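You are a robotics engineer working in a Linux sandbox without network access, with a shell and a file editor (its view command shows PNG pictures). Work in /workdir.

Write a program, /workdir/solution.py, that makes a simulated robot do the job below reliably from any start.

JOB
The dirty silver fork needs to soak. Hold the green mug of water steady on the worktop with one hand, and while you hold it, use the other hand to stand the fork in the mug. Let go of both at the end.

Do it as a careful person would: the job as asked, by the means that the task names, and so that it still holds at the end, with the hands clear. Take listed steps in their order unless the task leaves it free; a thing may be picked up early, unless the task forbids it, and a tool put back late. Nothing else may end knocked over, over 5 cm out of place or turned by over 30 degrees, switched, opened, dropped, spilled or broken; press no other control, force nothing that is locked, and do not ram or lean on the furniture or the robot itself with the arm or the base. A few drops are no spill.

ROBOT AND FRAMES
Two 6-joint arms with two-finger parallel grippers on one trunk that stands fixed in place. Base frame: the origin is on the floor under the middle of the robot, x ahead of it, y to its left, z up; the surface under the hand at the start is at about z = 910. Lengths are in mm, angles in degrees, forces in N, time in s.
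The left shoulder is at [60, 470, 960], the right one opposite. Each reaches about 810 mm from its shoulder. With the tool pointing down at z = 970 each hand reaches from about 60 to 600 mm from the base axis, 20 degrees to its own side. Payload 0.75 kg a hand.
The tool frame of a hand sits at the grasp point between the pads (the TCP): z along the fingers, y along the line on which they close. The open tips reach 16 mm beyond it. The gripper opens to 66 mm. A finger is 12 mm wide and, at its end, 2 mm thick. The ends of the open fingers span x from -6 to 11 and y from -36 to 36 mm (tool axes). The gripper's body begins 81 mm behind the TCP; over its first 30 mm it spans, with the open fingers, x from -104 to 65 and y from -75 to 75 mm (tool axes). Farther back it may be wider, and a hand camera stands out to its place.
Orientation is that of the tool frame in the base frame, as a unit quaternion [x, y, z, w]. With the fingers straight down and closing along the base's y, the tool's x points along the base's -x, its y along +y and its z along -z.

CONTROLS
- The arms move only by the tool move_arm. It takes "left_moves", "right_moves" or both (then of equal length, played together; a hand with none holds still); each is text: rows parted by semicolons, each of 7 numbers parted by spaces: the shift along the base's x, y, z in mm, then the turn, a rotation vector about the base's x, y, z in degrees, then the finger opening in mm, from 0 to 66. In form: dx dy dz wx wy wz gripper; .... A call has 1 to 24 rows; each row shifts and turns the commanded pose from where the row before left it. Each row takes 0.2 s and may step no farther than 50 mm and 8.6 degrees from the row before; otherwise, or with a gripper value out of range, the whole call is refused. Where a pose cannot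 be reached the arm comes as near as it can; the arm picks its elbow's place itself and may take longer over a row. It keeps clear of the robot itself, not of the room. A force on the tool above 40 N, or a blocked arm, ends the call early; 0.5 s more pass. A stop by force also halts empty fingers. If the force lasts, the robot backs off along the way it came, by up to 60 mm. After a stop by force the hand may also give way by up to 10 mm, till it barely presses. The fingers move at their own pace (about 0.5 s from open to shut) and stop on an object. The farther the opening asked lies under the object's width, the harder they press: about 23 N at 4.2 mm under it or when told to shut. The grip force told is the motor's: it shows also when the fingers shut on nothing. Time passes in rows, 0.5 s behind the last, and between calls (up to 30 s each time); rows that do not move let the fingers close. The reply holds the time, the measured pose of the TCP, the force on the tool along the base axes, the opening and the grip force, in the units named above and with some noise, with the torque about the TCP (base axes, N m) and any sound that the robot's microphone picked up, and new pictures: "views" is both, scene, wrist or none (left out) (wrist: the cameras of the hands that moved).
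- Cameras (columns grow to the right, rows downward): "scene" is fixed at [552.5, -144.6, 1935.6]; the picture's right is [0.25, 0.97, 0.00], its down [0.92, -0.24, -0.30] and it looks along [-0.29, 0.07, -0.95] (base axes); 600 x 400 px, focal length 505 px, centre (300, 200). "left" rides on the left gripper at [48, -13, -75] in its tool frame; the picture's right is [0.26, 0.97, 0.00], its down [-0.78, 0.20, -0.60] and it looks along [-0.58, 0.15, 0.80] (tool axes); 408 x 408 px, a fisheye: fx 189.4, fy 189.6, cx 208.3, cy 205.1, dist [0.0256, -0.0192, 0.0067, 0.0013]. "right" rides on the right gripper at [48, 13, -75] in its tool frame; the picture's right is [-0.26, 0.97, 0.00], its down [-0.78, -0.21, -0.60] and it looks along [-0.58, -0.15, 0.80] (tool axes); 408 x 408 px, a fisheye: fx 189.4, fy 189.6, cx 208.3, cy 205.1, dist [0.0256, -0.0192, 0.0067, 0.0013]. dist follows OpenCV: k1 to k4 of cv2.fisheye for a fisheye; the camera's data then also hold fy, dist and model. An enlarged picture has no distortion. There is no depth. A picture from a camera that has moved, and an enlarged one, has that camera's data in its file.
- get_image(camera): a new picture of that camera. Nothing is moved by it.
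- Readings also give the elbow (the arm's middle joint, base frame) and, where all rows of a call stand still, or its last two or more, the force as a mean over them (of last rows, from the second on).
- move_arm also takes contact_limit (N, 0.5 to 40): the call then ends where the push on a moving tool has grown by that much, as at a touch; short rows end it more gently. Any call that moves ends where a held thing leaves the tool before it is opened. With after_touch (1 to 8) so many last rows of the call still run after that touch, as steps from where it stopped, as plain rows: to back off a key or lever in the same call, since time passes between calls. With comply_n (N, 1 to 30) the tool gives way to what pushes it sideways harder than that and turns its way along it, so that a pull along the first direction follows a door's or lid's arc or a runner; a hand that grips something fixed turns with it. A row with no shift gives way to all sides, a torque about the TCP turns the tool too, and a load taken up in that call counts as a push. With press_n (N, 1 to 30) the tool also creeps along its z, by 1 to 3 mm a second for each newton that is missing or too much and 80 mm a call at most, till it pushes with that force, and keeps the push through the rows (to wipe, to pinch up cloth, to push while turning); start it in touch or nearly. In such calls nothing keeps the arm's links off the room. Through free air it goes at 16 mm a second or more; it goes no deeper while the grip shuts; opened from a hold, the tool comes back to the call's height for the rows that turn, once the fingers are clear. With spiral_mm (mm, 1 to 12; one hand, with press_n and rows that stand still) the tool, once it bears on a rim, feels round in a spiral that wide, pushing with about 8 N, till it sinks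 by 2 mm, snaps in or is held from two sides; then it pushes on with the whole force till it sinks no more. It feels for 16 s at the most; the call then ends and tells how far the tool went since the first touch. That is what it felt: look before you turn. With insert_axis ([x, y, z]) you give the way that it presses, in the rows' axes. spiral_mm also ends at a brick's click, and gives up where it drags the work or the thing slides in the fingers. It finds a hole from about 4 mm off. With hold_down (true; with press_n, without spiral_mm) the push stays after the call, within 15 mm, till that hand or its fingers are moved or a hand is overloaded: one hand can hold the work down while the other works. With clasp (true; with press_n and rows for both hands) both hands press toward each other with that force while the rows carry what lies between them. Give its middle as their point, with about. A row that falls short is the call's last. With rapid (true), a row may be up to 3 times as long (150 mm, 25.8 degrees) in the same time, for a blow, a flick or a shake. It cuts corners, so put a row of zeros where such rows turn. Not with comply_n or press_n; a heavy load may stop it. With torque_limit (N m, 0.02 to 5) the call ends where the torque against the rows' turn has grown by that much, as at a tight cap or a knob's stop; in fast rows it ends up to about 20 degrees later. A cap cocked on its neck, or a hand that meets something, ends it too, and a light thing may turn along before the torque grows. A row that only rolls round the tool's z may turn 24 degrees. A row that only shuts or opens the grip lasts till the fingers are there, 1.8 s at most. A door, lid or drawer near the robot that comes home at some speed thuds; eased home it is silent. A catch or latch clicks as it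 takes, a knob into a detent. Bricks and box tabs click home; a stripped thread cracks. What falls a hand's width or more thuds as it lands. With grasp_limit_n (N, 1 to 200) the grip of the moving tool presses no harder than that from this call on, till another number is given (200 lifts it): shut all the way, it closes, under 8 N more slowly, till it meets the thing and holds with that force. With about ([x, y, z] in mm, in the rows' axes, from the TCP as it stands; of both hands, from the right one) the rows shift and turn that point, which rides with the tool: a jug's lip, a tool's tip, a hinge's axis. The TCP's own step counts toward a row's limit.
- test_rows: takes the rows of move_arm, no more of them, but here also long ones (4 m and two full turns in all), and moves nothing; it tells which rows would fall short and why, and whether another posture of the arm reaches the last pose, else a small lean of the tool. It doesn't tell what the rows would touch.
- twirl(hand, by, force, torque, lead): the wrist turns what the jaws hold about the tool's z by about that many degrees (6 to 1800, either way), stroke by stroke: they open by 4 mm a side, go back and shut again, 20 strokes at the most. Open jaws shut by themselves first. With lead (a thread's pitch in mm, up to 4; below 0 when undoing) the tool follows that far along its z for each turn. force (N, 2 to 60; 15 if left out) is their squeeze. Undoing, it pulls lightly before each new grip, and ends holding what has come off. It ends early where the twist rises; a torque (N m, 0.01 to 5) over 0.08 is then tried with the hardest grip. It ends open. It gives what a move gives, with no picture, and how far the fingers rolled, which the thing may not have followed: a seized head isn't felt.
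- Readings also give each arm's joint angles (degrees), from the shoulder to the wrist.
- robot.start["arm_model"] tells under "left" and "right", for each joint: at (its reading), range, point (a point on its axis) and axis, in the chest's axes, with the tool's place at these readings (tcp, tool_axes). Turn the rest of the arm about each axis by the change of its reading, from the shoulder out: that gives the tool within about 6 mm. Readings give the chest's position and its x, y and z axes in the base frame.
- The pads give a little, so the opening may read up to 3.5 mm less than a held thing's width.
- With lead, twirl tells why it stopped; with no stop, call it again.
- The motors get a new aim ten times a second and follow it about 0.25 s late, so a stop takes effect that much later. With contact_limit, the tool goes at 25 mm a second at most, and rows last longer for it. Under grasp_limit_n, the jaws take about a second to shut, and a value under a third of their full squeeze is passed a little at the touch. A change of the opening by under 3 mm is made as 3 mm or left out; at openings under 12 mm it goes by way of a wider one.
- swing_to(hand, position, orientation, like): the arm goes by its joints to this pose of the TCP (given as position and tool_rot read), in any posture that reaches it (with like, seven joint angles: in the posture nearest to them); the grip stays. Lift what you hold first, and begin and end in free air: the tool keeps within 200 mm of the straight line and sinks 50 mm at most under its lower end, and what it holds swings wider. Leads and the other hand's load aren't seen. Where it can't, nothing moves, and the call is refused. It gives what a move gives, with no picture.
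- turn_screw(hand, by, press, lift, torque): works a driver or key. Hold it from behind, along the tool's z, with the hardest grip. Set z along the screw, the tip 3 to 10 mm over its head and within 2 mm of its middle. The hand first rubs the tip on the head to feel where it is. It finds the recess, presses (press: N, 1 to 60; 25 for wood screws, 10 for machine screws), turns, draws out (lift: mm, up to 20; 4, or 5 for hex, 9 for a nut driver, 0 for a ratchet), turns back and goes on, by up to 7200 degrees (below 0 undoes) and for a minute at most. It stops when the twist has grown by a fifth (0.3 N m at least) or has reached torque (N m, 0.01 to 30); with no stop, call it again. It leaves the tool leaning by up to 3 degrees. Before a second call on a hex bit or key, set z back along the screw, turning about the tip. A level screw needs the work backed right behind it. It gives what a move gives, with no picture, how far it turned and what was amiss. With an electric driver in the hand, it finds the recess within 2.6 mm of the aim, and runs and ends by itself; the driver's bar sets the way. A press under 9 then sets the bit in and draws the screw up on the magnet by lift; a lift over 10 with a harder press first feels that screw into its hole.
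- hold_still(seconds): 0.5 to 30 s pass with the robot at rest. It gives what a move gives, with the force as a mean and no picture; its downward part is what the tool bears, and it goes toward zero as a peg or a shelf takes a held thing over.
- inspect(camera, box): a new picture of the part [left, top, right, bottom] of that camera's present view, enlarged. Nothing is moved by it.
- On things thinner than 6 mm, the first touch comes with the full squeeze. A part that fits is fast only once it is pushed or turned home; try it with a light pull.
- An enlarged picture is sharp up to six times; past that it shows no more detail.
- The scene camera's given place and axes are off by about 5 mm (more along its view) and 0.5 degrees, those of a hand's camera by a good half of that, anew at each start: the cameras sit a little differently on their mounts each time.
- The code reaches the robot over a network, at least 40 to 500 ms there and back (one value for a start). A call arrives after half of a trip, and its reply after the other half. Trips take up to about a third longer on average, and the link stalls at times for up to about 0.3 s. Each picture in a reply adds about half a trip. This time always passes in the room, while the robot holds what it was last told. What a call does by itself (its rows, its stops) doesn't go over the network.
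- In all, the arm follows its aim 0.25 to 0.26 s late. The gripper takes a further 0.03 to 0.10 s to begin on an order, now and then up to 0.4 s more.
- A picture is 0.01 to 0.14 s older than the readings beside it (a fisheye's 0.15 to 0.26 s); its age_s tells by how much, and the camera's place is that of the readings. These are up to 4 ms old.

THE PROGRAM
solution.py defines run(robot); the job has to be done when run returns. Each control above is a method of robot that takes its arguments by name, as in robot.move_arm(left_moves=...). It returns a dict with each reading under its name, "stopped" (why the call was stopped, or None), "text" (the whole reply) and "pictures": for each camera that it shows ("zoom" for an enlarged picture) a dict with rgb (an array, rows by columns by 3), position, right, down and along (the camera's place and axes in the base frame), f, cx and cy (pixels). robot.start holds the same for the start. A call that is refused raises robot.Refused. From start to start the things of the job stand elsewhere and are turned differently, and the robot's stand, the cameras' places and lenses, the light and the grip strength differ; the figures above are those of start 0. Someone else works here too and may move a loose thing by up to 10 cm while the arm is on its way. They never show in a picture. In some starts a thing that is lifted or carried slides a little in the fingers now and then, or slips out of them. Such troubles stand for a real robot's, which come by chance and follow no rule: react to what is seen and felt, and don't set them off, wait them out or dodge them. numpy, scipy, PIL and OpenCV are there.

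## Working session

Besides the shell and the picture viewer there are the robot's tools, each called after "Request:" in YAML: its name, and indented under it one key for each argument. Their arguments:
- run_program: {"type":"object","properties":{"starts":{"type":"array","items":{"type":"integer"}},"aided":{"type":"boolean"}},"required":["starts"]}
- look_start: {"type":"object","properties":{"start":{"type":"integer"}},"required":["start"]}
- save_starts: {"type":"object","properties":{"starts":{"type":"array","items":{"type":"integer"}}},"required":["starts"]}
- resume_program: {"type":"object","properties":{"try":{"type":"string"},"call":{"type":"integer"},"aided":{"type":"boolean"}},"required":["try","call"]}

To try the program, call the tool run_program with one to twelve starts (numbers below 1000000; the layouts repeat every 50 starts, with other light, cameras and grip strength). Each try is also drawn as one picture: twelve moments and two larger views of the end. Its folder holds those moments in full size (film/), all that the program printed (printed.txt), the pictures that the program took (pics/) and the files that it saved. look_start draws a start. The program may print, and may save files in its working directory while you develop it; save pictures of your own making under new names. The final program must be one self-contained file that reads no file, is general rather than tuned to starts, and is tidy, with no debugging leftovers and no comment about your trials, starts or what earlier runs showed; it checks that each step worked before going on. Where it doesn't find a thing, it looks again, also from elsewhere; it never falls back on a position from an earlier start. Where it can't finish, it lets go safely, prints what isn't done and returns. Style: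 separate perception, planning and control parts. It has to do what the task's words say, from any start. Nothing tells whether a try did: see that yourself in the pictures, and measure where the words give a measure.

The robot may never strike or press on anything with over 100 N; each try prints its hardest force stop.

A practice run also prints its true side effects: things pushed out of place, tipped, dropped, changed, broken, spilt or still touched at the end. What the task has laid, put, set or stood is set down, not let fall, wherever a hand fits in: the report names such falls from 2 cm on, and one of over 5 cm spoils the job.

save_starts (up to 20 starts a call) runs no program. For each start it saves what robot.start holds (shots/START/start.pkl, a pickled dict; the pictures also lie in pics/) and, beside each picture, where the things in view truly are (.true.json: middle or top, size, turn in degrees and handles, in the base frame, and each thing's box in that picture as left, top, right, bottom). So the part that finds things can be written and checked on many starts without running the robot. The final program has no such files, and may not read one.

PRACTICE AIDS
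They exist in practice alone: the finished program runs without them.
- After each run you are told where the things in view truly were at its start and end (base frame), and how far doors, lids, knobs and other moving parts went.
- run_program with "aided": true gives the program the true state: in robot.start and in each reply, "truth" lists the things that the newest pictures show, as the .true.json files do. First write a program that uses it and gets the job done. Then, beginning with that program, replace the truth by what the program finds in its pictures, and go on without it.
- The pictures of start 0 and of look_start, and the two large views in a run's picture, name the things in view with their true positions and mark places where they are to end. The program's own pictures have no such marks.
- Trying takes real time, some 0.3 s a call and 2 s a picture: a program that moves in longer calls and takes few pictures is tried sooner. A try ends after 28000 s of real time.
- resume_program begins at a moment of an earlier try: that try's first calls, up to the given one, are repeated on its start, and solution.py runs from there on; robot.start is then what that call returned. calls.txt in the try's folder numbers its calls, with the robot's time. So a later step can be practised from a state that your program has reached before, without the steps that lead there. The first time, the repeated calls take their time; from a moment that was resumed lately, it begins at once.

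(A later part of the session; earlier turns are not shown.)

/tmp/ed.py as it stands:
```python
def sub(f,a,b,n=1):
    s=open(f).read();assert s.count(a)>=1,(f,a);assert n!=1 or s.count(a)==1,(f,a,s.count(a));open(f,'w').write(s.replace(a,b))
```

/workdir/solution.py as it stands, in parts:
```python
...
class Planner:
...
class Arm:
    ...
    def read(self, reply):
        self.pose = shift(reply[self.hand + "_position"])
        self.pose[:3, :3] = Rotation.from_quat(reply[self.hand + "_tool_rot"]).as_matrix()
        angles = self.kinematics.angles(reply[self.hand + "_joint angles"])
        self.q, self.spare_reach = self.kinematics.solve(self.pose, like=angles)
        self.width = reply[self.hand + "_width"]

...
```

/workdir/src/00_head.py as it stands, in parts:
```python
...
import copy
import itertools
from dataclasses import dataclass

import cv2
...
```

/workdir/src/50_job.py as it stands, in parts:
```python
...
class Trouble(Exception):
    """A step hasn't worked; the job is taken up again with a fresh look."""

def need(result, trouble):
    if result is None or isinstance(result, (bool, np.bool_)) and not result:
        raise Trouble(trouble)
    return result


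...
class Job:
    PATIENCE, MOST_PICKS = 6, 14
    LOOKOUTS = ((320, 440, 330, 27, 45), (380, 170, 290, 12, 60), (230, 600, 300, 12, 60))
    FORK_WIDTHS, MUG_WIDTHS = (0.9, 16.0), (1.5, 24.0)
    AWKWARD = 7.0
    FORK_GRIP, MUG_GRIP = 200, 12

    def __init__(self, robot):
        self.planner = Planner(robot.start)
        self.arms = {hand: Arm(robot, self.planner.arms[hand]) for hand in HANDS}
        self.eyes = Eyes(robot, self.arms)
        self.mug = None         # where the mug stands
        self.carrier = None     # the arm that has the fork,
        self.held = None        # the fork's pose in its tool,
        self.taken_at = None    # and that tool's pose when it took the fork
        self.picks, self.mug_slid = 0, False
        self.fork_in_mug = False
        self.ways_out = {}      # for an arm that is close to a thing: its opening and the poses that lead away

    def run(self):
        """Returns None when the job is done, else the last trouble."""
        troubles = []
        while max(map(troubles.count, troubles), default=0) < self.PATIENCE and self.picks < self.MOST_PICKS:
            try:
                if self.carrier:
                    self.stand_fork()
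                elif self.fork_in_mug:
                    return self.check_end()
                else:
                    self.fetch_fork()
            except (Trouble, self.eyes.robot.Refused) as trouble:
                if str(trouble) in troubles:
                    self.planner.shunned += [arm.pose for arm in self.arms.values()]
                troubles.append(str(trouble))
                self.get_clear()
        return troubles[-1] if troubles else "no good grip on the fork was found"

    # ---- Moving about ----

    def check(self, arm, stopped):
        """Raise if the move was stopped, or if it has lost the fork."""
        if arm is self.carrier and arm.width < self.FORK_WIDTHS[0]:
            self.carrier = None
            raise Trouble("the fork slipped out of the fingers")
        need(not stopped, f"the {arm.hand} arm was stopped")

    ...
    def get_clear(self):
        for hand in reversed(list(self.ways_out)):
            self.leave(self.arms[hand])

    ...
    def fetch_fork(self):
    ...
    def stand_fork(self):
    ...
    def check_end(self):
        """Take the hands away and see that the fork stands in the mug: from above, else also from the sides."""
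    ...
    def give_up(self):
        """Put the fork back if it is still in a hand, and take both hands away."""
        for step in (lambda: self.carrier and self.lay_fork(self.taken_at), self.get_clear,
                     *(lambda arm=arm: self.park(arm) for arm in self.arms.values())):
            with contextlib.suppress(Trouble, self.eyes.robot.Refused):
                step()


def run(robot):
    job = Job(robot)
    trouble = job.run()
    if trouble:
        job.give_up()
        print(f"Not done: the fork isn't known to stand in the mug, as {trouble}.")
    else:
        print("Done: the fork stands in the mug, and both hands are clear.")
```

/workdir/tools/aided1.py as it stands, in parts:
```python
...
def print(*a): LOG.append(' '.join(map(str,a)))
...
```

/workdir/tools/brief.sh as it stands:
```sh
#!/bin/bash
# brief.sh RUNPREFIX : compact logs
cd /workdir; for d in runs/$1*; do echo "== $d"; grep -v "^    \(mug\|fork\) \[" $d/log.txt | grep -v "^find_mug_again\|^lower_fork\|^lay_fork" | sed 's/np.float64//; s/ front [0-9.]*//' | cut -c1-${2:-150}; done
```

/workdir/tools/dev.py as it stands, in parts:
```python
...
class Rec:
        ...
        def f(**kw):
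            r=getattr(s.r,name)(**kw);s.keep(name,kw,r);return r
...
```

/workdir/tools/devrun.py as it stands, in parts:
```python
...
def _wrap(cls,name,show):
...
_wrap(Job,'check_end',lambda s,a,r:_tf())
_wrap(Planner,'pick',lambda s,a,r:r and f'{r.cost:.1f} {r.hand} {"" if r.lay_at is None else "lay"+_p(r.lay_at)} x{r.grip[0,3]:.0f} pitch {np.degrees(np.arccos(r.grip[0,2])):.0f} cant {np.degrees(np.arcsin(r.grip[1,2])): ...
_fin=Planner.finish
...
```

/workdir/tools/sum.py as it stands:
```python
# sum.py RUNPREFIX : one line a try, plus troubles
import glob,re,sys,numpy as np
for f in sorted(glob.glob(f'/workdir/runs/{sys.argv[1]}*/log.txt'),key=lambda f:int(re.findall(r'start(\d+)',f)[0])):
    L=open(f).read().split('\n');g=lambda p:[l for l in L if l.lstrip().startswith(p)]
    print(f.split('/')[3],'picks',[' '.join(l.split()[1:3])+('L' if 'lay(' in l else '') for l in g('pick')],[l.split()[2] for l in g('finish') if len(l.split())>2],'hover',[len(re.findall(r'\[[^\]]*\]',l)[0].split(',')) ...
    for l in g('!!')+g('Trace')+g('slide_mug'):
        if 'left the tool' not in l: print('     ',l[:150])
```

Request:
run_program:
  starts: [50,52,57,60,63,65,69,73,75,81]
  aided: true

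```text
start 50: the program ran to its end; ended at 132 s after 68 calls; force stops 0; side effects: none; picture: runs/028_start50/film.png
truly, at the start (base frame, mm): dirty mug middle [410.0, 220.0, 957.0], turned -43.0 degrees; dirty fork middle [447.0, -51.0, 921.0], turned -40.0 degrees; mug coffee top [397.0, 232.0, 917.0], turned -43.0 degrees; dirty spoon middle [400.0, -283.0, 919.0], turned -90.0 degrees; dirty mug middle [590.0, 362.0, 963.0], turned -90.0 degrees; round trivet middle [588.0, 376.0, 913.0], turned -90.0 degrees; dishwasher program dial middle [290.0, 179.0, 777.0], turned to 0.0 degrees (shut 0.0, open 240.0); sink stopper middle [335.0, 621.0, 918.0], turned -105.0 degrees; cereal bowl middle [635.0, -575.0, 944.0], turned -90.0 degrees; top drawer middle [512.0, -462.0, 779.0], slid to 0.0 (shut 0.0, open 475.0); cucumber end middle [651.0, -575.0, 924.0], turned -90.0 degrees; dirty tumbler middle [590.0, -715.0, 956.0], turned -90.0 degrees
truly, at the end (base frame, mm): dirty mug middle [412.0, 218.0, 957.0], turned -42.0 degrees; dirty fork middle [424.0, 226.0, 998.0], turned 167.0 degrees; mug coffee top [398.0, 231.0, 917.0], turned -42.0 degrees; dirty spoon middle [400.0, -283.0, 919.0], turned -90.0 degrees; sink stopper middle [335.0, 621.0, 918.0], turned -105.0 degrees; dirty mug middle [590.0, 362.0, 963.0], turned -90.0 degrees; round trivet middle [588.0, 376.0, 913.0], turned -90.0 degrees
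truly, parts that move: dishwasher program dial turns from 0 (shut) to 240 (open) degrees: 0 at the start, 0 to 0 on the way, 0 at the end; top drawer slides from 0 (shut) to 475 (open) mm: 0 at the start, 0 to 0 on the way, 0 at the end; disposer button slides from 0 (shut) to 6 (open) mm: -0 at the start, -0 to -0 on the way, -0 at the end
Done: the fork stands in the mug, and both hands are clear.

start 52: the program ran to its end; ended at 263 s after 119 calls; force stops 0; side effects: none; picture: runs/028_start52/film.png
truly, at the start (base frame, mm): dirty mug middle [582.0, 194.0, 957.0], turned -90.0 degrees; dirty fork middle [455.0, 37.0, 921.0], turned 173.0 degrees; mug coffee top [582.0, 212.0, 917.0], turned -90.0 degrees; dirty spoon middle [400.0, -243.0, 919.0], turned -90.0 degrees; carrot end middle [623.0, -559.0, 924.0], turned -90.0 degrees; cereal bowl middle [635.0, -575.0, 944.0], turned -90.0 degrees; dishwasher program dial middle [290.0, 179.0, 777.0], turned to 0.0 degrees (shut 0.0, open 240.0); carrot end middle [621.0, -590.0, 924.0], turned -90.0 degrees; dirty mug middle [590.0, 362.0, 963.0], turned -90.0 degrees; top drawer middle [512.0, -462.0, 779.0], slid to 0.0 (shut 0.0, open 475.0); cucumber end middle [651.0, -575.0, 924.0], turned -90.0 degrees; dirty tumbler middle [590.0, -715.0, 956.0], turned -90.0 degrees; round trivet middle [588.0, 376.0, 913.0], turned -90.0 degrees
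truly, at the end (base frame, mm): dirty mug middle [576.0, 173.0, 957.0], turned -87.0 degrees; dirty fork middle [560.0, 166.0, 996.0], turned 58.0 degrees; mug coffee top [575.0, 191.0, 917.0], turned -87.0 degrees; sink stopper middle [335.0, 621.0, 918.0], turned -105.0 degrees; dirty spoon middle [400.0, -243.0, 919.0], turned -90.0 degrees; dirty mug middle [590.0, 362.0, 963.0], turned -90.0 degrees; round trivet middle [588.0, 376.0, 913.0], turned -90.0 degrees
truly, parts that move: dishwasher program dial turns from 0 (shut) to 240 (open) degrees: 0 at the start, 0 to 0 on the way, 0 at the end; top drawer slides from 0 (shut) to 475 (open) mm: 0 at the start, 0 to 0 on the way, 0 at the end; disposer button slides from 0 (shut) to 6 (open) mm: -0 at the start, -0 to -0 on the way, -0 at the end
Done: the fork stands in the mug, and both hands are clear.

start 57: the program ran to its end; ended at 115 s after 61 calls; force stops 0; side effects: none; picture: runs/028_start57/film.png
truly, at the start (base frame, mm): dirty mug middle [462.0, 145.0, 957.0], turned 42.0 degrees; dirty fork middle [460.0, -114.0, 921.0], turned -132.0 degrees; mug coffee top [449.0, 133.0, 917.0], turned 42.0 degrees; dirty mug middle [540.0, 312.0, 963.0], turned -90.0 degrees; round trivet middle [538.0, 326.0, 913.0], turned -90.0 degrees; dishwasher program dial middle [240.0, 129.0, 777.0], turned to 0.0 degrees (shut 0.0, open 240.0); dirty spoon middle [265.0, -400.0, 919.0], turned -90.0 degrees
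truly, at the end (base frame, mm): dirty mug middle [462.0, 145.0, 957.0], turned 42.0 degrees; dirty fork middle [424.0, 125.0, 997.0], turned 19.0 degrees; mug coffee top [449.0, 133.0, 917.0], turned 42.0 degrees; dirty spoon middle [265.0, -400.0, 919.0], turned -90.0 degrees; sink stopper middle [285.0, 571.0, 918.0], turned -105.0 degrees; dirty mug middle [540.0, 312.0, 963.0], turned -90.0 degrees; round trivet middle [538.0, 326.0, 913.0], turned -90.0 degrees; cereal bowl middle [585.0, -625.0, 944.0], turned -90.0 degrees; dirty dinner plate middle [625.0, -405.0, 922.0], turned -90.0 degrees; carrot end middle [571.0, -640.0, 924.0], turned -90.0 degrees
truly, parts that move: dishwasher program dial turns from 0 (shut) to 240 (open) degrees: 0 at the start, 0 to 0 on the way, 0 at the end; disposer button slides from 0 (shut) to 6 (open) mm: -0 at the start, -0 to -0 on the way, -0 at the end
Done: the fork stands in the mug, and both hands are clear.

start 60: the program ran to its end; ended at 185 s after 88 calls; force stops 0; side effects: none; picture: runs/028_start60/film.png
truly, at the start (base frame, mm): dirty mug middle [509.0, 131.0, 957.0], turned -111.0 degrees; dirty fork middle [489.0, -225.0, 921.0], turned 165.0 degrees; mug coffee top [515.0, 148.0, 917.0], turned -111.0 degrees; sink stopper middle [285.0, 571.0, 918.0], turned -105.0 degrees; dirty spoon middle [405.0, -400.0, 919.0], turned -90.0 degrees; dishwasher program dial middle [240.0, 129.0, 777.0], turned to 0.0 degrees (shut 0.0, open 240.0)
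truly, at the end (base frame, mm): dirty mug middle [507.0, 131.0, 957.0], turned -114.0 degrees; dirty fork middle [486.0, 147.0, 996.0], turned 2.0 degrees; mug coffee top [514.0, 148.0, 917.0], turned -114.0 degrees; dirty spoon middle [405.0, -400.0, 919.0], turned -90.0 degrees; sink stopper middle [285.0, 571.0, 918.0], turned -105.0 degrees; dirty mug middle [540.0, 312.0, 963.0], turned -90.0 degrees; round trivet middle [538.0, 326.0, 913.0], turned -90.0 degrees; carrot end middle [573.0, -609.0, 924.0], turned -90.0 degrees; cereal bowl middle [585.0, -625.0, 944.0], turned -90.0 degrees; dirty dinner plate middle [625.0, -405.0, 922.0], turned -90.0 degrees; carrot end middle [571.0, -640.0, 924.0], turned -90.0 degrees
truly, parts that move: dishwasher program dial turns from 0 (shut) to 240 (open) degrees: 0 at the start, 0 to 0 on the way, 0 at the end; second drawer slides from 0 (shut) to 475 (open) mm: 0 at the start, 0 to 0 on the way, 0 at the end; disposer button slides from 0 (shut) to 6 (open) mm: -0 at the start, -0 to -0 on the way, -0 at the end
Done: the fork stands in the mug, and both hands are clear.

start 63: the program ran to its end; ended at 259 s after 119 calls; force stops 0; side effects: none; picture: runs/028_start63/film.png
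truly, at the start (base frame, mm): dirty mug middle [478.0, 132.0, 957.0], turned 63.0 degrees; dirty fork middle [400.0, -82.0, 921.0], turned -122.0 degrees; dirty spoon middle [350.0, -333.0, 919.0], turned -90.0 degrees; cereal bowl middle [585.0, -525.0, 944.0], turned -90.0 degrees; dirty tumbler middle [540.0, -665.0, 956.0], turned -90.0 degrees; cucumber end middle [601.0, -525.0, 924.0], turned -90.0 degrees; top drawer middle [462.0, -412.0, 779.0], slid to 0.0 (shut 0.0, open 475.0); dirty dinner plate middle [625.0, -305.0, 922.0], turned -90.0 degrees; dirty mug middle [540.0, 412.0, 963.0], turned -90.0 degrees
truly, at the end (base frame, mm): dirty mug middle [480.0, 132.0, 957.0], turned 59.0 degrees; dirty fork middle [450.0, 98.0, 996.0], turned 43.0 degrees; mug coffee top [471.0, 117.0, 917.0], turned 59.0 degrees; dirty spoon middle [350.0, -333.0, 919.0], turned -90.0 degrees; dirty mug middle [540.0, 412.0, 963.0], turned -90.0 degrees; round trivet middle [538.0, 426.0, 913.0], turned -90.0 degrees; sink stopper middle [285.0, 671.0, 918.0], turned -105.0 degrees; cereal bowl middle [585.0, -525.0, 944.0], turned -90.0 degrees; carrot end middle [573.0, -509.0, 924.0], turned -90.0 degrees; carrot end middle [571.0, -540.0, 924.0], turned -90.0 degrees; cucumber end middle [601.0, -525.0, 924.0], turned -90.0 degrees; dirty tumbler middle [540.0, -665.0, 956.0], turned -90.0 degrees
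truly, parts that move: top drawer slides from 0 (shut) to 475 (open) mm: 0 at the start, 0 to 0 on the way, 0 at the end; disposer button slides from 0 (shut) to 6 (open) mm: -0 at the start, -0 to -0 on the way, -0 at the end; food waste caddy lid turns from 0 (shut) to 108 (open) degrees: -0 at the start, -0 to -0 on the way, -0 at the end
Done: the fork stands in the mug, and both hands are clear.

start 65: the program ran to its end; ended at 165 s after 87 calls; force stops 0; side effects: none; picture: runs/028_start65/film.png
truly, at the start (base frame, mm): dirty mug middle [580.0, 186.0, 957.0], turned 173.0 degrees; dirty fork middle [505.0, -110.0, 921.0], turned -132.0 degrees; dirty spoon middle [400.0, -310.0, 919.0], turned -90.0 degrees; dirty mug middle [590.0, 312.0, 963.0], turned -90.0 degrees; dishwasher program dial middle [290.0, 129.0, 777.0], turned to 0.0 degrees (shut 0.0, open 240.0); round trivet middle [588.0, 326.0, 913.0], turned -90.0 degrees; sink stopper middle [335.0, 571.0, 918.0], turned -105.0 degrees
truly, at the end (base frame, mm): dirty mug middle [579.0, 185.0, 957.0], turned 175.0 degrees; dirty fork middle [583.0, 159.0, 996.0], turned 59.0 degrees; mug coffee top [597.0, 184.0, 917.0], turned 175.0 degrees; dirty spoon middle [400.0, -310.0, 919.0], turned -90.0 degrees; sink stopper middle [335.0, 571.0, 918.0], turned -105.0 degrees; dirty mug middle [590.0, 312.0, 963.0], turned -90.0 degrees; round trivet middle [588.0, 326.0, 913.0], turned -90.0 degrees
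truly, parts that move: dishwasher program dial turns from 0 (shut) to 240 (open) degrees: 0 at the start, 0 to 0 on the way, 0 at the end; top drawer slides from 0 (shut) to 475 (open) mm: 0 at the start, 0 to 0 on the way, 0 at the end; disposer button slides from 0 (shut) to 6 (open) mm: -0 at the start, -0 to -0 on the way, -0 at the end
Done: the fork stands in the mug, and both hands are clear.

start 69: the program ran to its end; ended at 159 s after 85 calls; force stops 0; side effects: none; picture: runs/028_start69/film.png
truly, at the start (base frame, mm): dirty mug middle [395.0, -18.0, 957.0], turned 36.0 degrees; dirty fork middle [547.0, -51.0, 921.0], turned -126.0 degrees; mug coffee top [381.0, -29.0, 917.0], turned 36.0 degrees; dirty spoon middle [400.0, -381.0, 919.0], turned -90.0 degrees; dishwasher program dial middle [290.0, 179.0, 777.0], turned to 0.0 degrees (shut 0.0, open 240.0)
truly, at the end (base frame, mm): dirty mug middle [397.0, -22.0, 957.0], turned 36.0 degrees; dirty fork middle [409.0, -39.0, 998.0], turned 167.0 degrees; mug coffee top [383.0, -33.0, 917.0], turned 36.0 degrees; dirty spoon middle [400.0, -381.0, 919.0], turned -90.0 degrees; sink stopper middle [335.0, 621.0, 918.0], turned -105.0 degrees; dirty mug middle [590.0, 362.0, 963.0], turned -90.0 degrees; round trivet middle [588.0, 376.0, 913.0], turned -90.0 degrees
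truly, parts that move: dishwasher program dial turns from 0 (shut) to 240 (open) degrees: 0 at the start, 0 to 0 on the way, 0 at the end; top drawer slides from 0 (shut) to 475 (open) mm: 0 at the start, 0 to 0 on the way, 0 at the end; disposer button slides from 0 (shut) to 6 (open) mm: -0 at the start, -0 to -0 on the way, -0 at the end; second drawer slides from 0 (shut) to 475 (open) mm: 0 at the start, 0 to 0 on the way, 0 at the end
Done: the fork stands in the mug, and both hands are clear.

start 73: the program ran to its end; ended at 119 s after 62 calls; force stops 0; side effects: none; picture: runs/028_start73/film.png
truly, at the start (base frame, mm): dirty mug middle [349.0, 174.0, 957.0], turned 17.0 degrees; dirty fork middle [316.0, -41.0, 921.0], turned 76.0 degrees; dirty spoon middle [327.0, -350.0, 919.0], turned -90.0 degrees; dirty mug middle [590.0, 362.0, 963.0], turned -90.0 degrees; round trivet middle [588.0, 376.0, 913.0], turned -90.0 degrees; dishwasher program dial middle [290.0, 179.0, 777.0], turned to 0.0 degrees (shut 0.0, open 240.0); carrot end middle [623.0, -559.0, 924.0], turned -90.0 degrees; sink stopper middle [335.0, 621.0, 918.0], turned -105.0 degrees; cereal bowl middle [635.0, -575.0, 944.0], turned -90.0 degrees; top drawer middle [512.0, -462.0, 779.0], slid to 0.0 (shut 0.0, open 475.0); cucumber end middle [651.0, -575.0, 924.0], turned -90.0 degrees; dirty tumbler middle [590.0, -715.0, 956.0], turned -90.0 degrees
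truly, at the end (base frame, mm): dirty mug middle [349.0, 174.0, 957.0], turned 17.0 degrees; dirty fork middle [316.0, 145.0, 997.0], turned 58.0 degrees; mug coffee top [332.0, 169.0, 917.0], turned 17.0 degrees; dirty spoon middle [327.0, -350.0, 919.0], turned -90.0 degrees; sink stopper middle [335.0, 621.0, 918.0], turned -105.0 degrees; dirty mug middle [590.0, 362.0, 963.0], turned -90.0 degrees; round trivet middle [588.0, 376.0, 913.0], turned -90.0 degrees
truly, parts that move: dishwasher program dial turns from 0 (shut) to 240 (open) degrees: 0 at the start, 0 to 0 on the way, 0 at the end; top drawer slides from 0 (shut) to 475 (open) mm: 0 at the start, 0 to 0 on the way, 0 at the end; dishwasher start button slides from 0 (shut) to 2 (open) mm: -0 at the start, -0 to -0 on the way, -0 at the end; dishwasher power button slides from 0 (shut) to 2 (open) mm: -0 at the start, -0 to -0 on the way, -0 at the end; disposer button slides from 0 (shut) to 6 (open) mm: -0 at the start, -0 to -0 on the way, -0 at the end
Done: the fork stands in the mug, and both hands are clear.

start 75: the program ran to its end; ended at 309 s after 143 calls; force stops 0; side effects: none; picture: runs/028_start75/film.png
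truly, at the start (base frame, mm): dirty mug middle [472.0, 109.0, 957.0], turned 2.0 degrees; dirty fork middle [375.0, -15.0, 921.0], turned -148.0 degrees; mug coffee top [454.0, 109.0, 917.0], turned 2.0 degrees; dirty spoon middle [317.0, -300.0, 919.0], turned -90.0 degrees; dirty mug middle [540.0, 412.0, 963.0], turned -90.0 degrees; round trivet middle [538.0, 426.0, 913.0], turned -90.0 degrees
truly, at the end (base frame, mm): dirty mug middle [473.0, 107.0, 957.0], turned -5.0 degrees; dirty fork middle [456.0, 80.0, 996.0], turned 91.0 degrees; mug coffee top [455.0, 109.0, 917.0], turned -5.0 degrees; dirty spoon middle [317.0, -300.0, 919.0], turned -90.0 degrees; dirty mug middle [540.0, 412.0, 963.0], turned -90.0 degrees; round trivet middle [538.0, 426.0, 913.0], turned -90.0 degrees; sink stopper middle [285.0, 671.0, 918.0], turned -105.0 degrees; cereal bowl middle [585.0, -525.0, 944.0], turned -90.0 degrees; carrot end middle [573.0, -509.0, 924.0], turned -90.0 degrees; carrot end middle [571.0, -540.0, 924.0], turned -90.0 degrees; cucumber end middle [601.0, -525.0, 924.0], turned -90.0 degrees; dirty tumbler middle [540.0, -665.0, 956.0], turned -90.0 degrees
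truly, parts that move: top drawer slides from 0 (shut) to 475 (open) mm: 0 at the start, 0 to 0 on the way, 0 at the end; second drawer slides from 0 (shut) to 475 (open) mm: 0 at the start, 0 to 0 on the way, 0 at the end; disposer button slides from 0 (shut) to 6 (open) mm: -0 at the start, -0 to -0 on the way, -0 at the end
Done: the fork stands in the mug, and both hands are clear.

start 81: the program ran to its end; ended at 156 s after 72 calls; force stops 0; side effects: none; picture: runs/028_start81/film.png
truly, at the start (base frame, mm): dirty mug middle [500.0, 129.0, 957.0], turned 102.0 degrees; dirty fork middle [503.0, -164.0, 921.0], turned 64.0 degrees; mug coffee top [504.0, 112.0, 917.0], turned 102.0 degrees; dirty mug middle [590.0, 312.0, 963.0], turned -90.0 degrees; dishwasher program dial middle [290.0, 129.0, 777.0], turned to 0.0 degrees (shut 0.0, open 240.0); round trivet middle [588.0, 326.0, 913.0], turned -90.0 degrees; dirty spoon middle [356.0, -400.0, 919.0], turned -90.0 degrees
truly, at the end (base frame, mm): dirty mug middle [501.0, 129.0, 957.0], turned 104.0 degrees; dirty fork middle [521.0, 91.0, 998.0], turned 125.0 degrees; mug coffee top [505.0, 112.0, 917.0], turned 104.0 degrees; dirty spoon middle [356.0, -400.0, 919.0], turned -90.0 degrees; sink stopper middle [335.0, 571.0, 918.0], turned -105.0 degrees; dirty mug middle [590.0, 312.0, 963.0], turned -90.0 degrees; round trivet middle [588.0, 326.0, 913.0], turned -90.0 degrees
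truly, parts that move: dishwasher program dial turns from 0 (shut) to 240 (open) degrees: 0 at the start, 0 to 0 on the way, 0 at the end; top drawer slides from 0 (shut) to 475 (open) mm: 0 at the start, 0 to 0 on the way, 0 at the end; second drawer slides from 0 (shut) to 475 (open) mm: 0 at the start, 0 to 0 on the way, 0 at the end; disposer button slides from 0 (shut) to 6 (open) mm: -0 at the start, -0 to -0 on the way, -0 at the end
Done: the fork stands in the mug, and both hands are clear.
```

```bash
cd /workdir; python tools/sum.py 028; python /tmp/q.py 28
```

```text
028_start50 picks ['2.1 left'] ['T'] hover [3, 6] ['[ 2. -4.  1.]'] stand [['[0.57]', '[0.04]']] calls 95 real 202 clock 131.1
028_start52 picks ['8.7 leftL', '4.6 leftL', '4.4 leftL', '7.3 leftL', '9.1 leftL', '7.9 leftL', '6.1 right'] ['W'] hover [3, 6] ['[8. 1. 2.]'] stand [['[0.33]', '[0.73]']] calls 164 real 397 clock 261.7
      slide_mug left 0 [-19.5 -33.8   0. ] | F 455 37 921 y173 t0 z910 M 574 192 y-85
028_start57 picks ['4.8 right'] ['H'] hover [3] ['[-4.  2. -7.]'] stand [['[0.48]', '[0.07]']] calls 83 real 180 clock 114.2
028_start60 picks ['5.3 rightL', '0.4 left'] ['H'] hover [3] ['[5. 0. 3.]'] stand [['[0.53]', '[0.75]']] calls 123 real 279 clock 183.6
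028_start63 picks ['2.0 right', '2.3 rightL', '2.3 rightL', '0.4 right'] ['H', 'H'] hover [3] ['[-1. 10.  3.]'] stand [['[0.29]', '[0.47]']] calls 168 real 363 clock 257.3
      !! take_fork the fork slipped out of the fingers | F 397 -22 921 y-111 t0 z910 M 469 115 y63
028_start65 picks ['3.4 rightL', '1.4 right'] ['H'] hover [3] ['[-10. -14.  -8.]'] stand [['[0.29]', '[0.18]']] calls 118 real 242 clock 164.2
028_start69 picks ['3.1 rightL', '0.6 right'] ['H'] hover [3] ['[ -9.  -4. -12.]'] stand [['[0.55]', '[0.03]']] calls 116 real 233 clock 158.2
028_start73 picks ['0.2 right'] ['H'] hover [3] ['[-8.  4. -2.]'] stand [['[0.33]', '[0.54]']] calls 84 real 167 clock 118.3
028_start75 picks ['4.1 rightL', '2.2 right', '2.2 right', '2.6 right', '3.1 right'] ['H'] hover [3] ['[-15.  -9.  16.]'] stand [['[0.43]', '[0.37]']] calls 198 real 424 clock 308.1
      !! take_fork the fork slipped out of the fingers | F 323 -59 921 y119 t0 z910 M 453 108 y2
      !! take_fork the fork slipped out of the fingers | F 330 -60 921 y121 t0 z910 M 453 108 y2
      !! take_fork the fork slipped out of the fingers | F 330 -66 921 y121 t0 z910 M 453 108 y2
028_start81 picks ['0.4 right', '2.1 right'] ['H'] hover [3] ['[ 8. -6.  5.]'] stand [['[0.53]', '[0.04]']] calls 101 real 216 clock 154.1
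      !! take_fork the fork isn't where it was | F 565 -151 921 y66 t0 z910 M 503 110 y102
028_start50 r w 11.5 grip [-1.  1.  1.] creep [0. 0. 0.] 24 s  | held [ 2. -1.  1.] y1 t0 z910 end [ 2. -2.  0.] y1
028_start52 l w 5.4 grip [2. 3. 1.] creep [ 0. -0.  0.] 34 s  | held [ 1. -2.  1.] y-2 t1 z909 end [ 1. -1.  0.] y-2
028_start57 l w 14.3 grip [-0.  0. -0.] creep [-0.  0.  0.] 24 s  | held [1. 0. 1.] y0 t0 z910 end [0. 0. 0.] y0
028_start60 r w 14.1 grip [-0.  0.  1.] creep [0. 0. 0.] 28 s  | held [-1.  1.  1.] y-3 t0 z910 end [-1. -0.  0.] y-3
028_start63 l w 13.9 grip [ 0. -1.  0.] creep [0. 0. 0.] 27 s  | held [1. 1. 1.] y-4 t0 z910 end [1. 1. 0.] y-4
028_start65 l w 13.3 grip [0. 0. 0.] creep [0. 1. 0.] 34 s  | held [ 0. -0.  0.] y2 t0 z910 end [-1. -0.  0.] y2
028_start69 l w 14.8 grip [ 0.  0. -0.] creep [-1. -0.  0.] 25 s  | held [ 4. -4.  1.] y0 t2 z909 end [ 2. -4.  0.] y0
028_start73 l w 14.3 grip [ 0. -0.  0.] creep [0. 0. 0.] 26 s  | held [0. 0. 1.] y0 t0 z910 end [0. 0. 0.] y0
028_start75 l w 14.6 grip [-1. -1. -1.] creep [-0. -1.  1.] 30 s  | held [ 1. -0.  1.] y-6 t0 z910 end [1. 0. 0.] y-7
028_start81 l w 15.0 grip [-1. -0.  0.] creep [-1. -0. -0.] 30 s  | held [0. 1. 0.] y0 t0 z910 end [2. 0. 0.] y2
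```

```bash
cd /workdir; tools/brief.sh 028_start52 150; tools/brief.sh 028_start75 150 | head -28
```

```text
== runs/028_start52
survey fork(463 45 910 y173) lie0 mug(586 221 910 y-90) | F 455 37 921 y173 t0 z910 M 582 212 y-89
pick 8.7 left lay(380 0 910 y119) x-19 pitch 120 cant 0 cam -1
pick 4.6 left lay(380 180 910 y-100) x-19 pitch 120 cant 0 cam -1
pick 4.4 left lay(380 120 910 y-120) x-19 pitch 120 cant 0 cam -1
pick 7.3 left lay(380 0 910 y119) x-19 pitch 120 cant 0 cam -1
pick 9.1 left lay(380 0 910 y119) x-19 pitch 120 cant 0 cam -1
hold_mug w 16.2 | F 455 37 921 y173 t0 z910 M 582 211 y-87
slide_mug left 0 [-19.5 -33.8   0. ] | F 455 37 921 y173 t0 z910 M 574 192 y-85
survey fork(464 45 910 y173) lie0 mug(579 201 910 y-85) | F 455 37 921 y173 t0 z910 M 574 192 y-85
pick 7.9 left lay(380 0 910 y119) x-19 pitch 120 cant 0 cam -1
    touch True moved [ -0.  -0. -10.  -1.  -2.  -0.] above limit 24 w 32.8
    held_fork [57] [1, 2, 0, -2, -3, 0] 0.6 0.25  
take_fork w 7.2 | F 455 32 961 y171 t1 z949 M 574 192 y-85
    touch True moved [  2.  -3. -18.  -3.  -2.  -0.] above limit 27 w 7.2
survey fork(392 -1 910 y120) lie0 mug(579 201 910 y-85) | F 384 -10 921 y120 t0 z910 M 574 192 y-85
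pick 6.1 right  x-70 pitch 62 cant 0 cam -1
    touch True moved [  4.   1. -14.   1.  -0.  -0.] above limit 17 w 34.6
    held_fork [94] [1, 2, 4, 0, -3, 1] 0.66 0.42  
take_fork w 9.7 | F 385 -7 964 y120 t0 z953 M 574 192 y-85
finish 5.4 W facing -120
    held_fork [101] [1, 1, -10, 1, 10, 1] 0.75 0.49  
    raised_fork [106, 110, 113] [8, 1, 3, -1, 0, -2] [0.55, 0.59, 0.14] [0.43, 0.02, 0.12] tips [ 584.  200. 1040.] | F 554 151 1125 y58 t125 z1038 M 
    raised_fork [106, 110, 113, 120, 123, 126] [8, 1, 2, -4, 2, 4] [0.45, 0.56, 0.16, 0.27, 0.55, 0.15] [0.37, 0.03, 0.11, 0.05, 0.15, 0.1] tips [ 584
approach_mug err [8. 1. 2.]
hold_mug w 5.4 | F 555 150 1130 y57 t126 z1044 M 575 190 y-87
    touch False moved [  2.  -2. -43.   0.  -0.  -1.] above limit -8 w 9.4
    touch True moved [  1.  -2. -24.   2.  -1.   0.] above limit 25 w 9.4
    standing_fork [161] [] [0.33] [0.73]  | F 560 166 996 y58 t132 z917 M 575 191 y-87
check_end | F 560 166 996 y58 t132 z917 M 575 191 y-87
calls 164 real 397 clock 261.7
== runs/028_start75
survey fork(366 -20 910 y-147) lie0 mug(445 101 910 y2) | F 375 -15 921 y-148 t0 z910 M 453 108 y2
pick 4.1 right lay(320 -60 910 y119) x-22 pitch 105 cant 0 cam 1
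    touch True moved [  0.  -0. -10.   0.  -0.  -0.] above limit 21 w 34.1
    held_fork [27] [0, 1, 0, 0, 0, -1] 0.71 0.33  
take_fork w 8.2 | F 376 -17 958 y-148 t1 z947 M 453 108 y2
    touch True moved [  0.  -1. -20.   0.  -0.  -0.] above limit 24 w 7.7
survey fork(309 -64 910 y118) lie0 mug(445 101 910 y2) | F 317 -57 921 y119 t0 z910 M 453 108 y2
pick 2.2 right  x-49 pitch 75 cant 0 cam -1
    touch True moved [  1.   3. -10.   2.  -1.  -0.] above limit 21 w 34.3
!! stop right 61 stopped in row 9 (right hand): the held thing left the tool; the commanded pose is now the q [ 46.  20.  86.  16.  70. 100.]
!! take_fork the fork slipped out of the fingers | F 323 -59 921 y119 t0 z910 M 453 108 y2
survey fork(314 -65 910 y119) lie0 mug(445 101 910 y2) | F 323 -59 921 y119 t0 z910 M 453 108 y2
pick 2.2 right  x-49 pitch 75 cant 0 cam -1
    touch True moved [  4.   2. -11.   1.  -1.  -0.] above limit 20 w 34.1
!! stop right 87 stopped in row 7 (right hand): the held thing left the tool; the commanded pose is now the q [ 46.  21.  82.  14.  73. 100.]
!! take_fork the fork slipped out of the fingers | F 330 -60 921 y121 t0 z910 M 453 108 y2
survey fork(321 -66 910 y121) lie0 mug(445 101 910 y2) | F 330 -60 921 y121 t0 z910 M 453 108 y2
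pick 2.6 right  x-49 pitch 75 cant 0 cam 1
    touch True moved [ 0.  0. -8.  0. -0. -0.] above limit 22 w 34.3
!! stop right 113 stopped in row 9 (right hand): the held thing left the tool; the commanded pose is now the q [ 45.  20.  81.  14.  76. -81.]
!! take_fork the fork slipped out of the fingers | F 330 -66 921 y121 t0 z910 M 453 108 y2
survey fork(321 -72 910 y121) lie0 mug(445 101 910 y2) | F 330 -66 921 y121 t0 z910 M 453 108 y2
pick 3.1 right  x-49 pitch 75 cant 0 cam -1
    touch True moved [  0.  -0. -10.   0.  -0.  -0.] above limit 20 w 34.1
    held_fork [140] [1, -1, -1, 1, 2, 0] 0.63 0.4  
take_fork w 8.9 | F 332 -65 955 y122 t1 z943 M 453 108 y2
finish 2.1 H facing -123
```

```bash
cd /workdir; python - <<'E'
exec(open('/tmp/ed.py').read())
s=open('src/50_job.py').read()
a=s.index('    def run(self):');b=s.index('    # ---- Moving about')
s=s[:a]+'''    def run(self):
        """Returns None when the job is done, else what keeps it from being done."""
        troubles = Counter()
        while self.carrier or self.fork_in_mug or self.picks < self.MOST_PICKS:
            try:
                if self.carrier:
                    self.stand_fork()
                elif self.fork_in_mug:
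                    return self.check_end()
                else:
                    self.fetch_fork()
            except (Trouble, self.robot.Refused) as trouble:
                troubles[str(trouble)] += 1
                if troubles[str(trouble)] > 1:
                    self.planner.shunned += [arm.pose for arm in self.arms.values()]
                self.get_clear()
                if troubles[str(trouble)] >= self.PATIENCE and not isinstance(trouble, Slip):
                    return str(trouble)
        return "no grip on the fork has served"

'''+s[b:]
open('src/50_job.py','w').write(s)
sub('src/50_job.py','''def need(result''','''class Slip(Trouble):
    """The fork has left the fingers; it is picked up again."""


def need(result''')
sub('src/50_job.py','raise Trouble("the fork slipped','raise Slip("the fork slipped')
sub('src/50_job.py','PATIENCE, MOST_PICKS = 6, 14','PATIENCE, MOST_PICKS = 6, 18')
sub('src/50_job.py','self.planner = Planner(robot.start)','self.robot, self.planner = robot, Planner(robot.start)')
sub('src/50_job.py','contextlib.suppress(Trouble, self.eyes.robot.Refused)','contextlib.suppress(Trouble, self.robot.Refused)')
sub('src/50_job.py','''    trouble = job.run()
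    if trouble:
        job.give_up()
        print(f"Not done: the fork isn't known to stand in the mug, as {trouble}.")
''','''    try:
        trouble = job.run()
    except (ValueError, IndexError, cv2.error) as error:
        trouble = f"a picture or a plan couldn't be worked out ({error})"
    if trouble:
        job.give_up()
        print(f"Not done: the fork isn't known to stand in the mug, as {trouble}.")
''')
sub('src/00_head.py','import itertools\n','import itertools\nfrom collections import Counter\n')
sub('tools/devrun.py',"_wrap(Planner,'pick',lambda s,a,r:r and","_wrap(Planner,'pick',lambda s,a,r:None if any(f.name=='slide' for f in traceback.extract_stack()) else r and")
E
tools/build.sh tools/dev.py tools/devrun.py; python -c "import ast;ast.parse(open('solution.py').read())"
```

```text
(no output)
```

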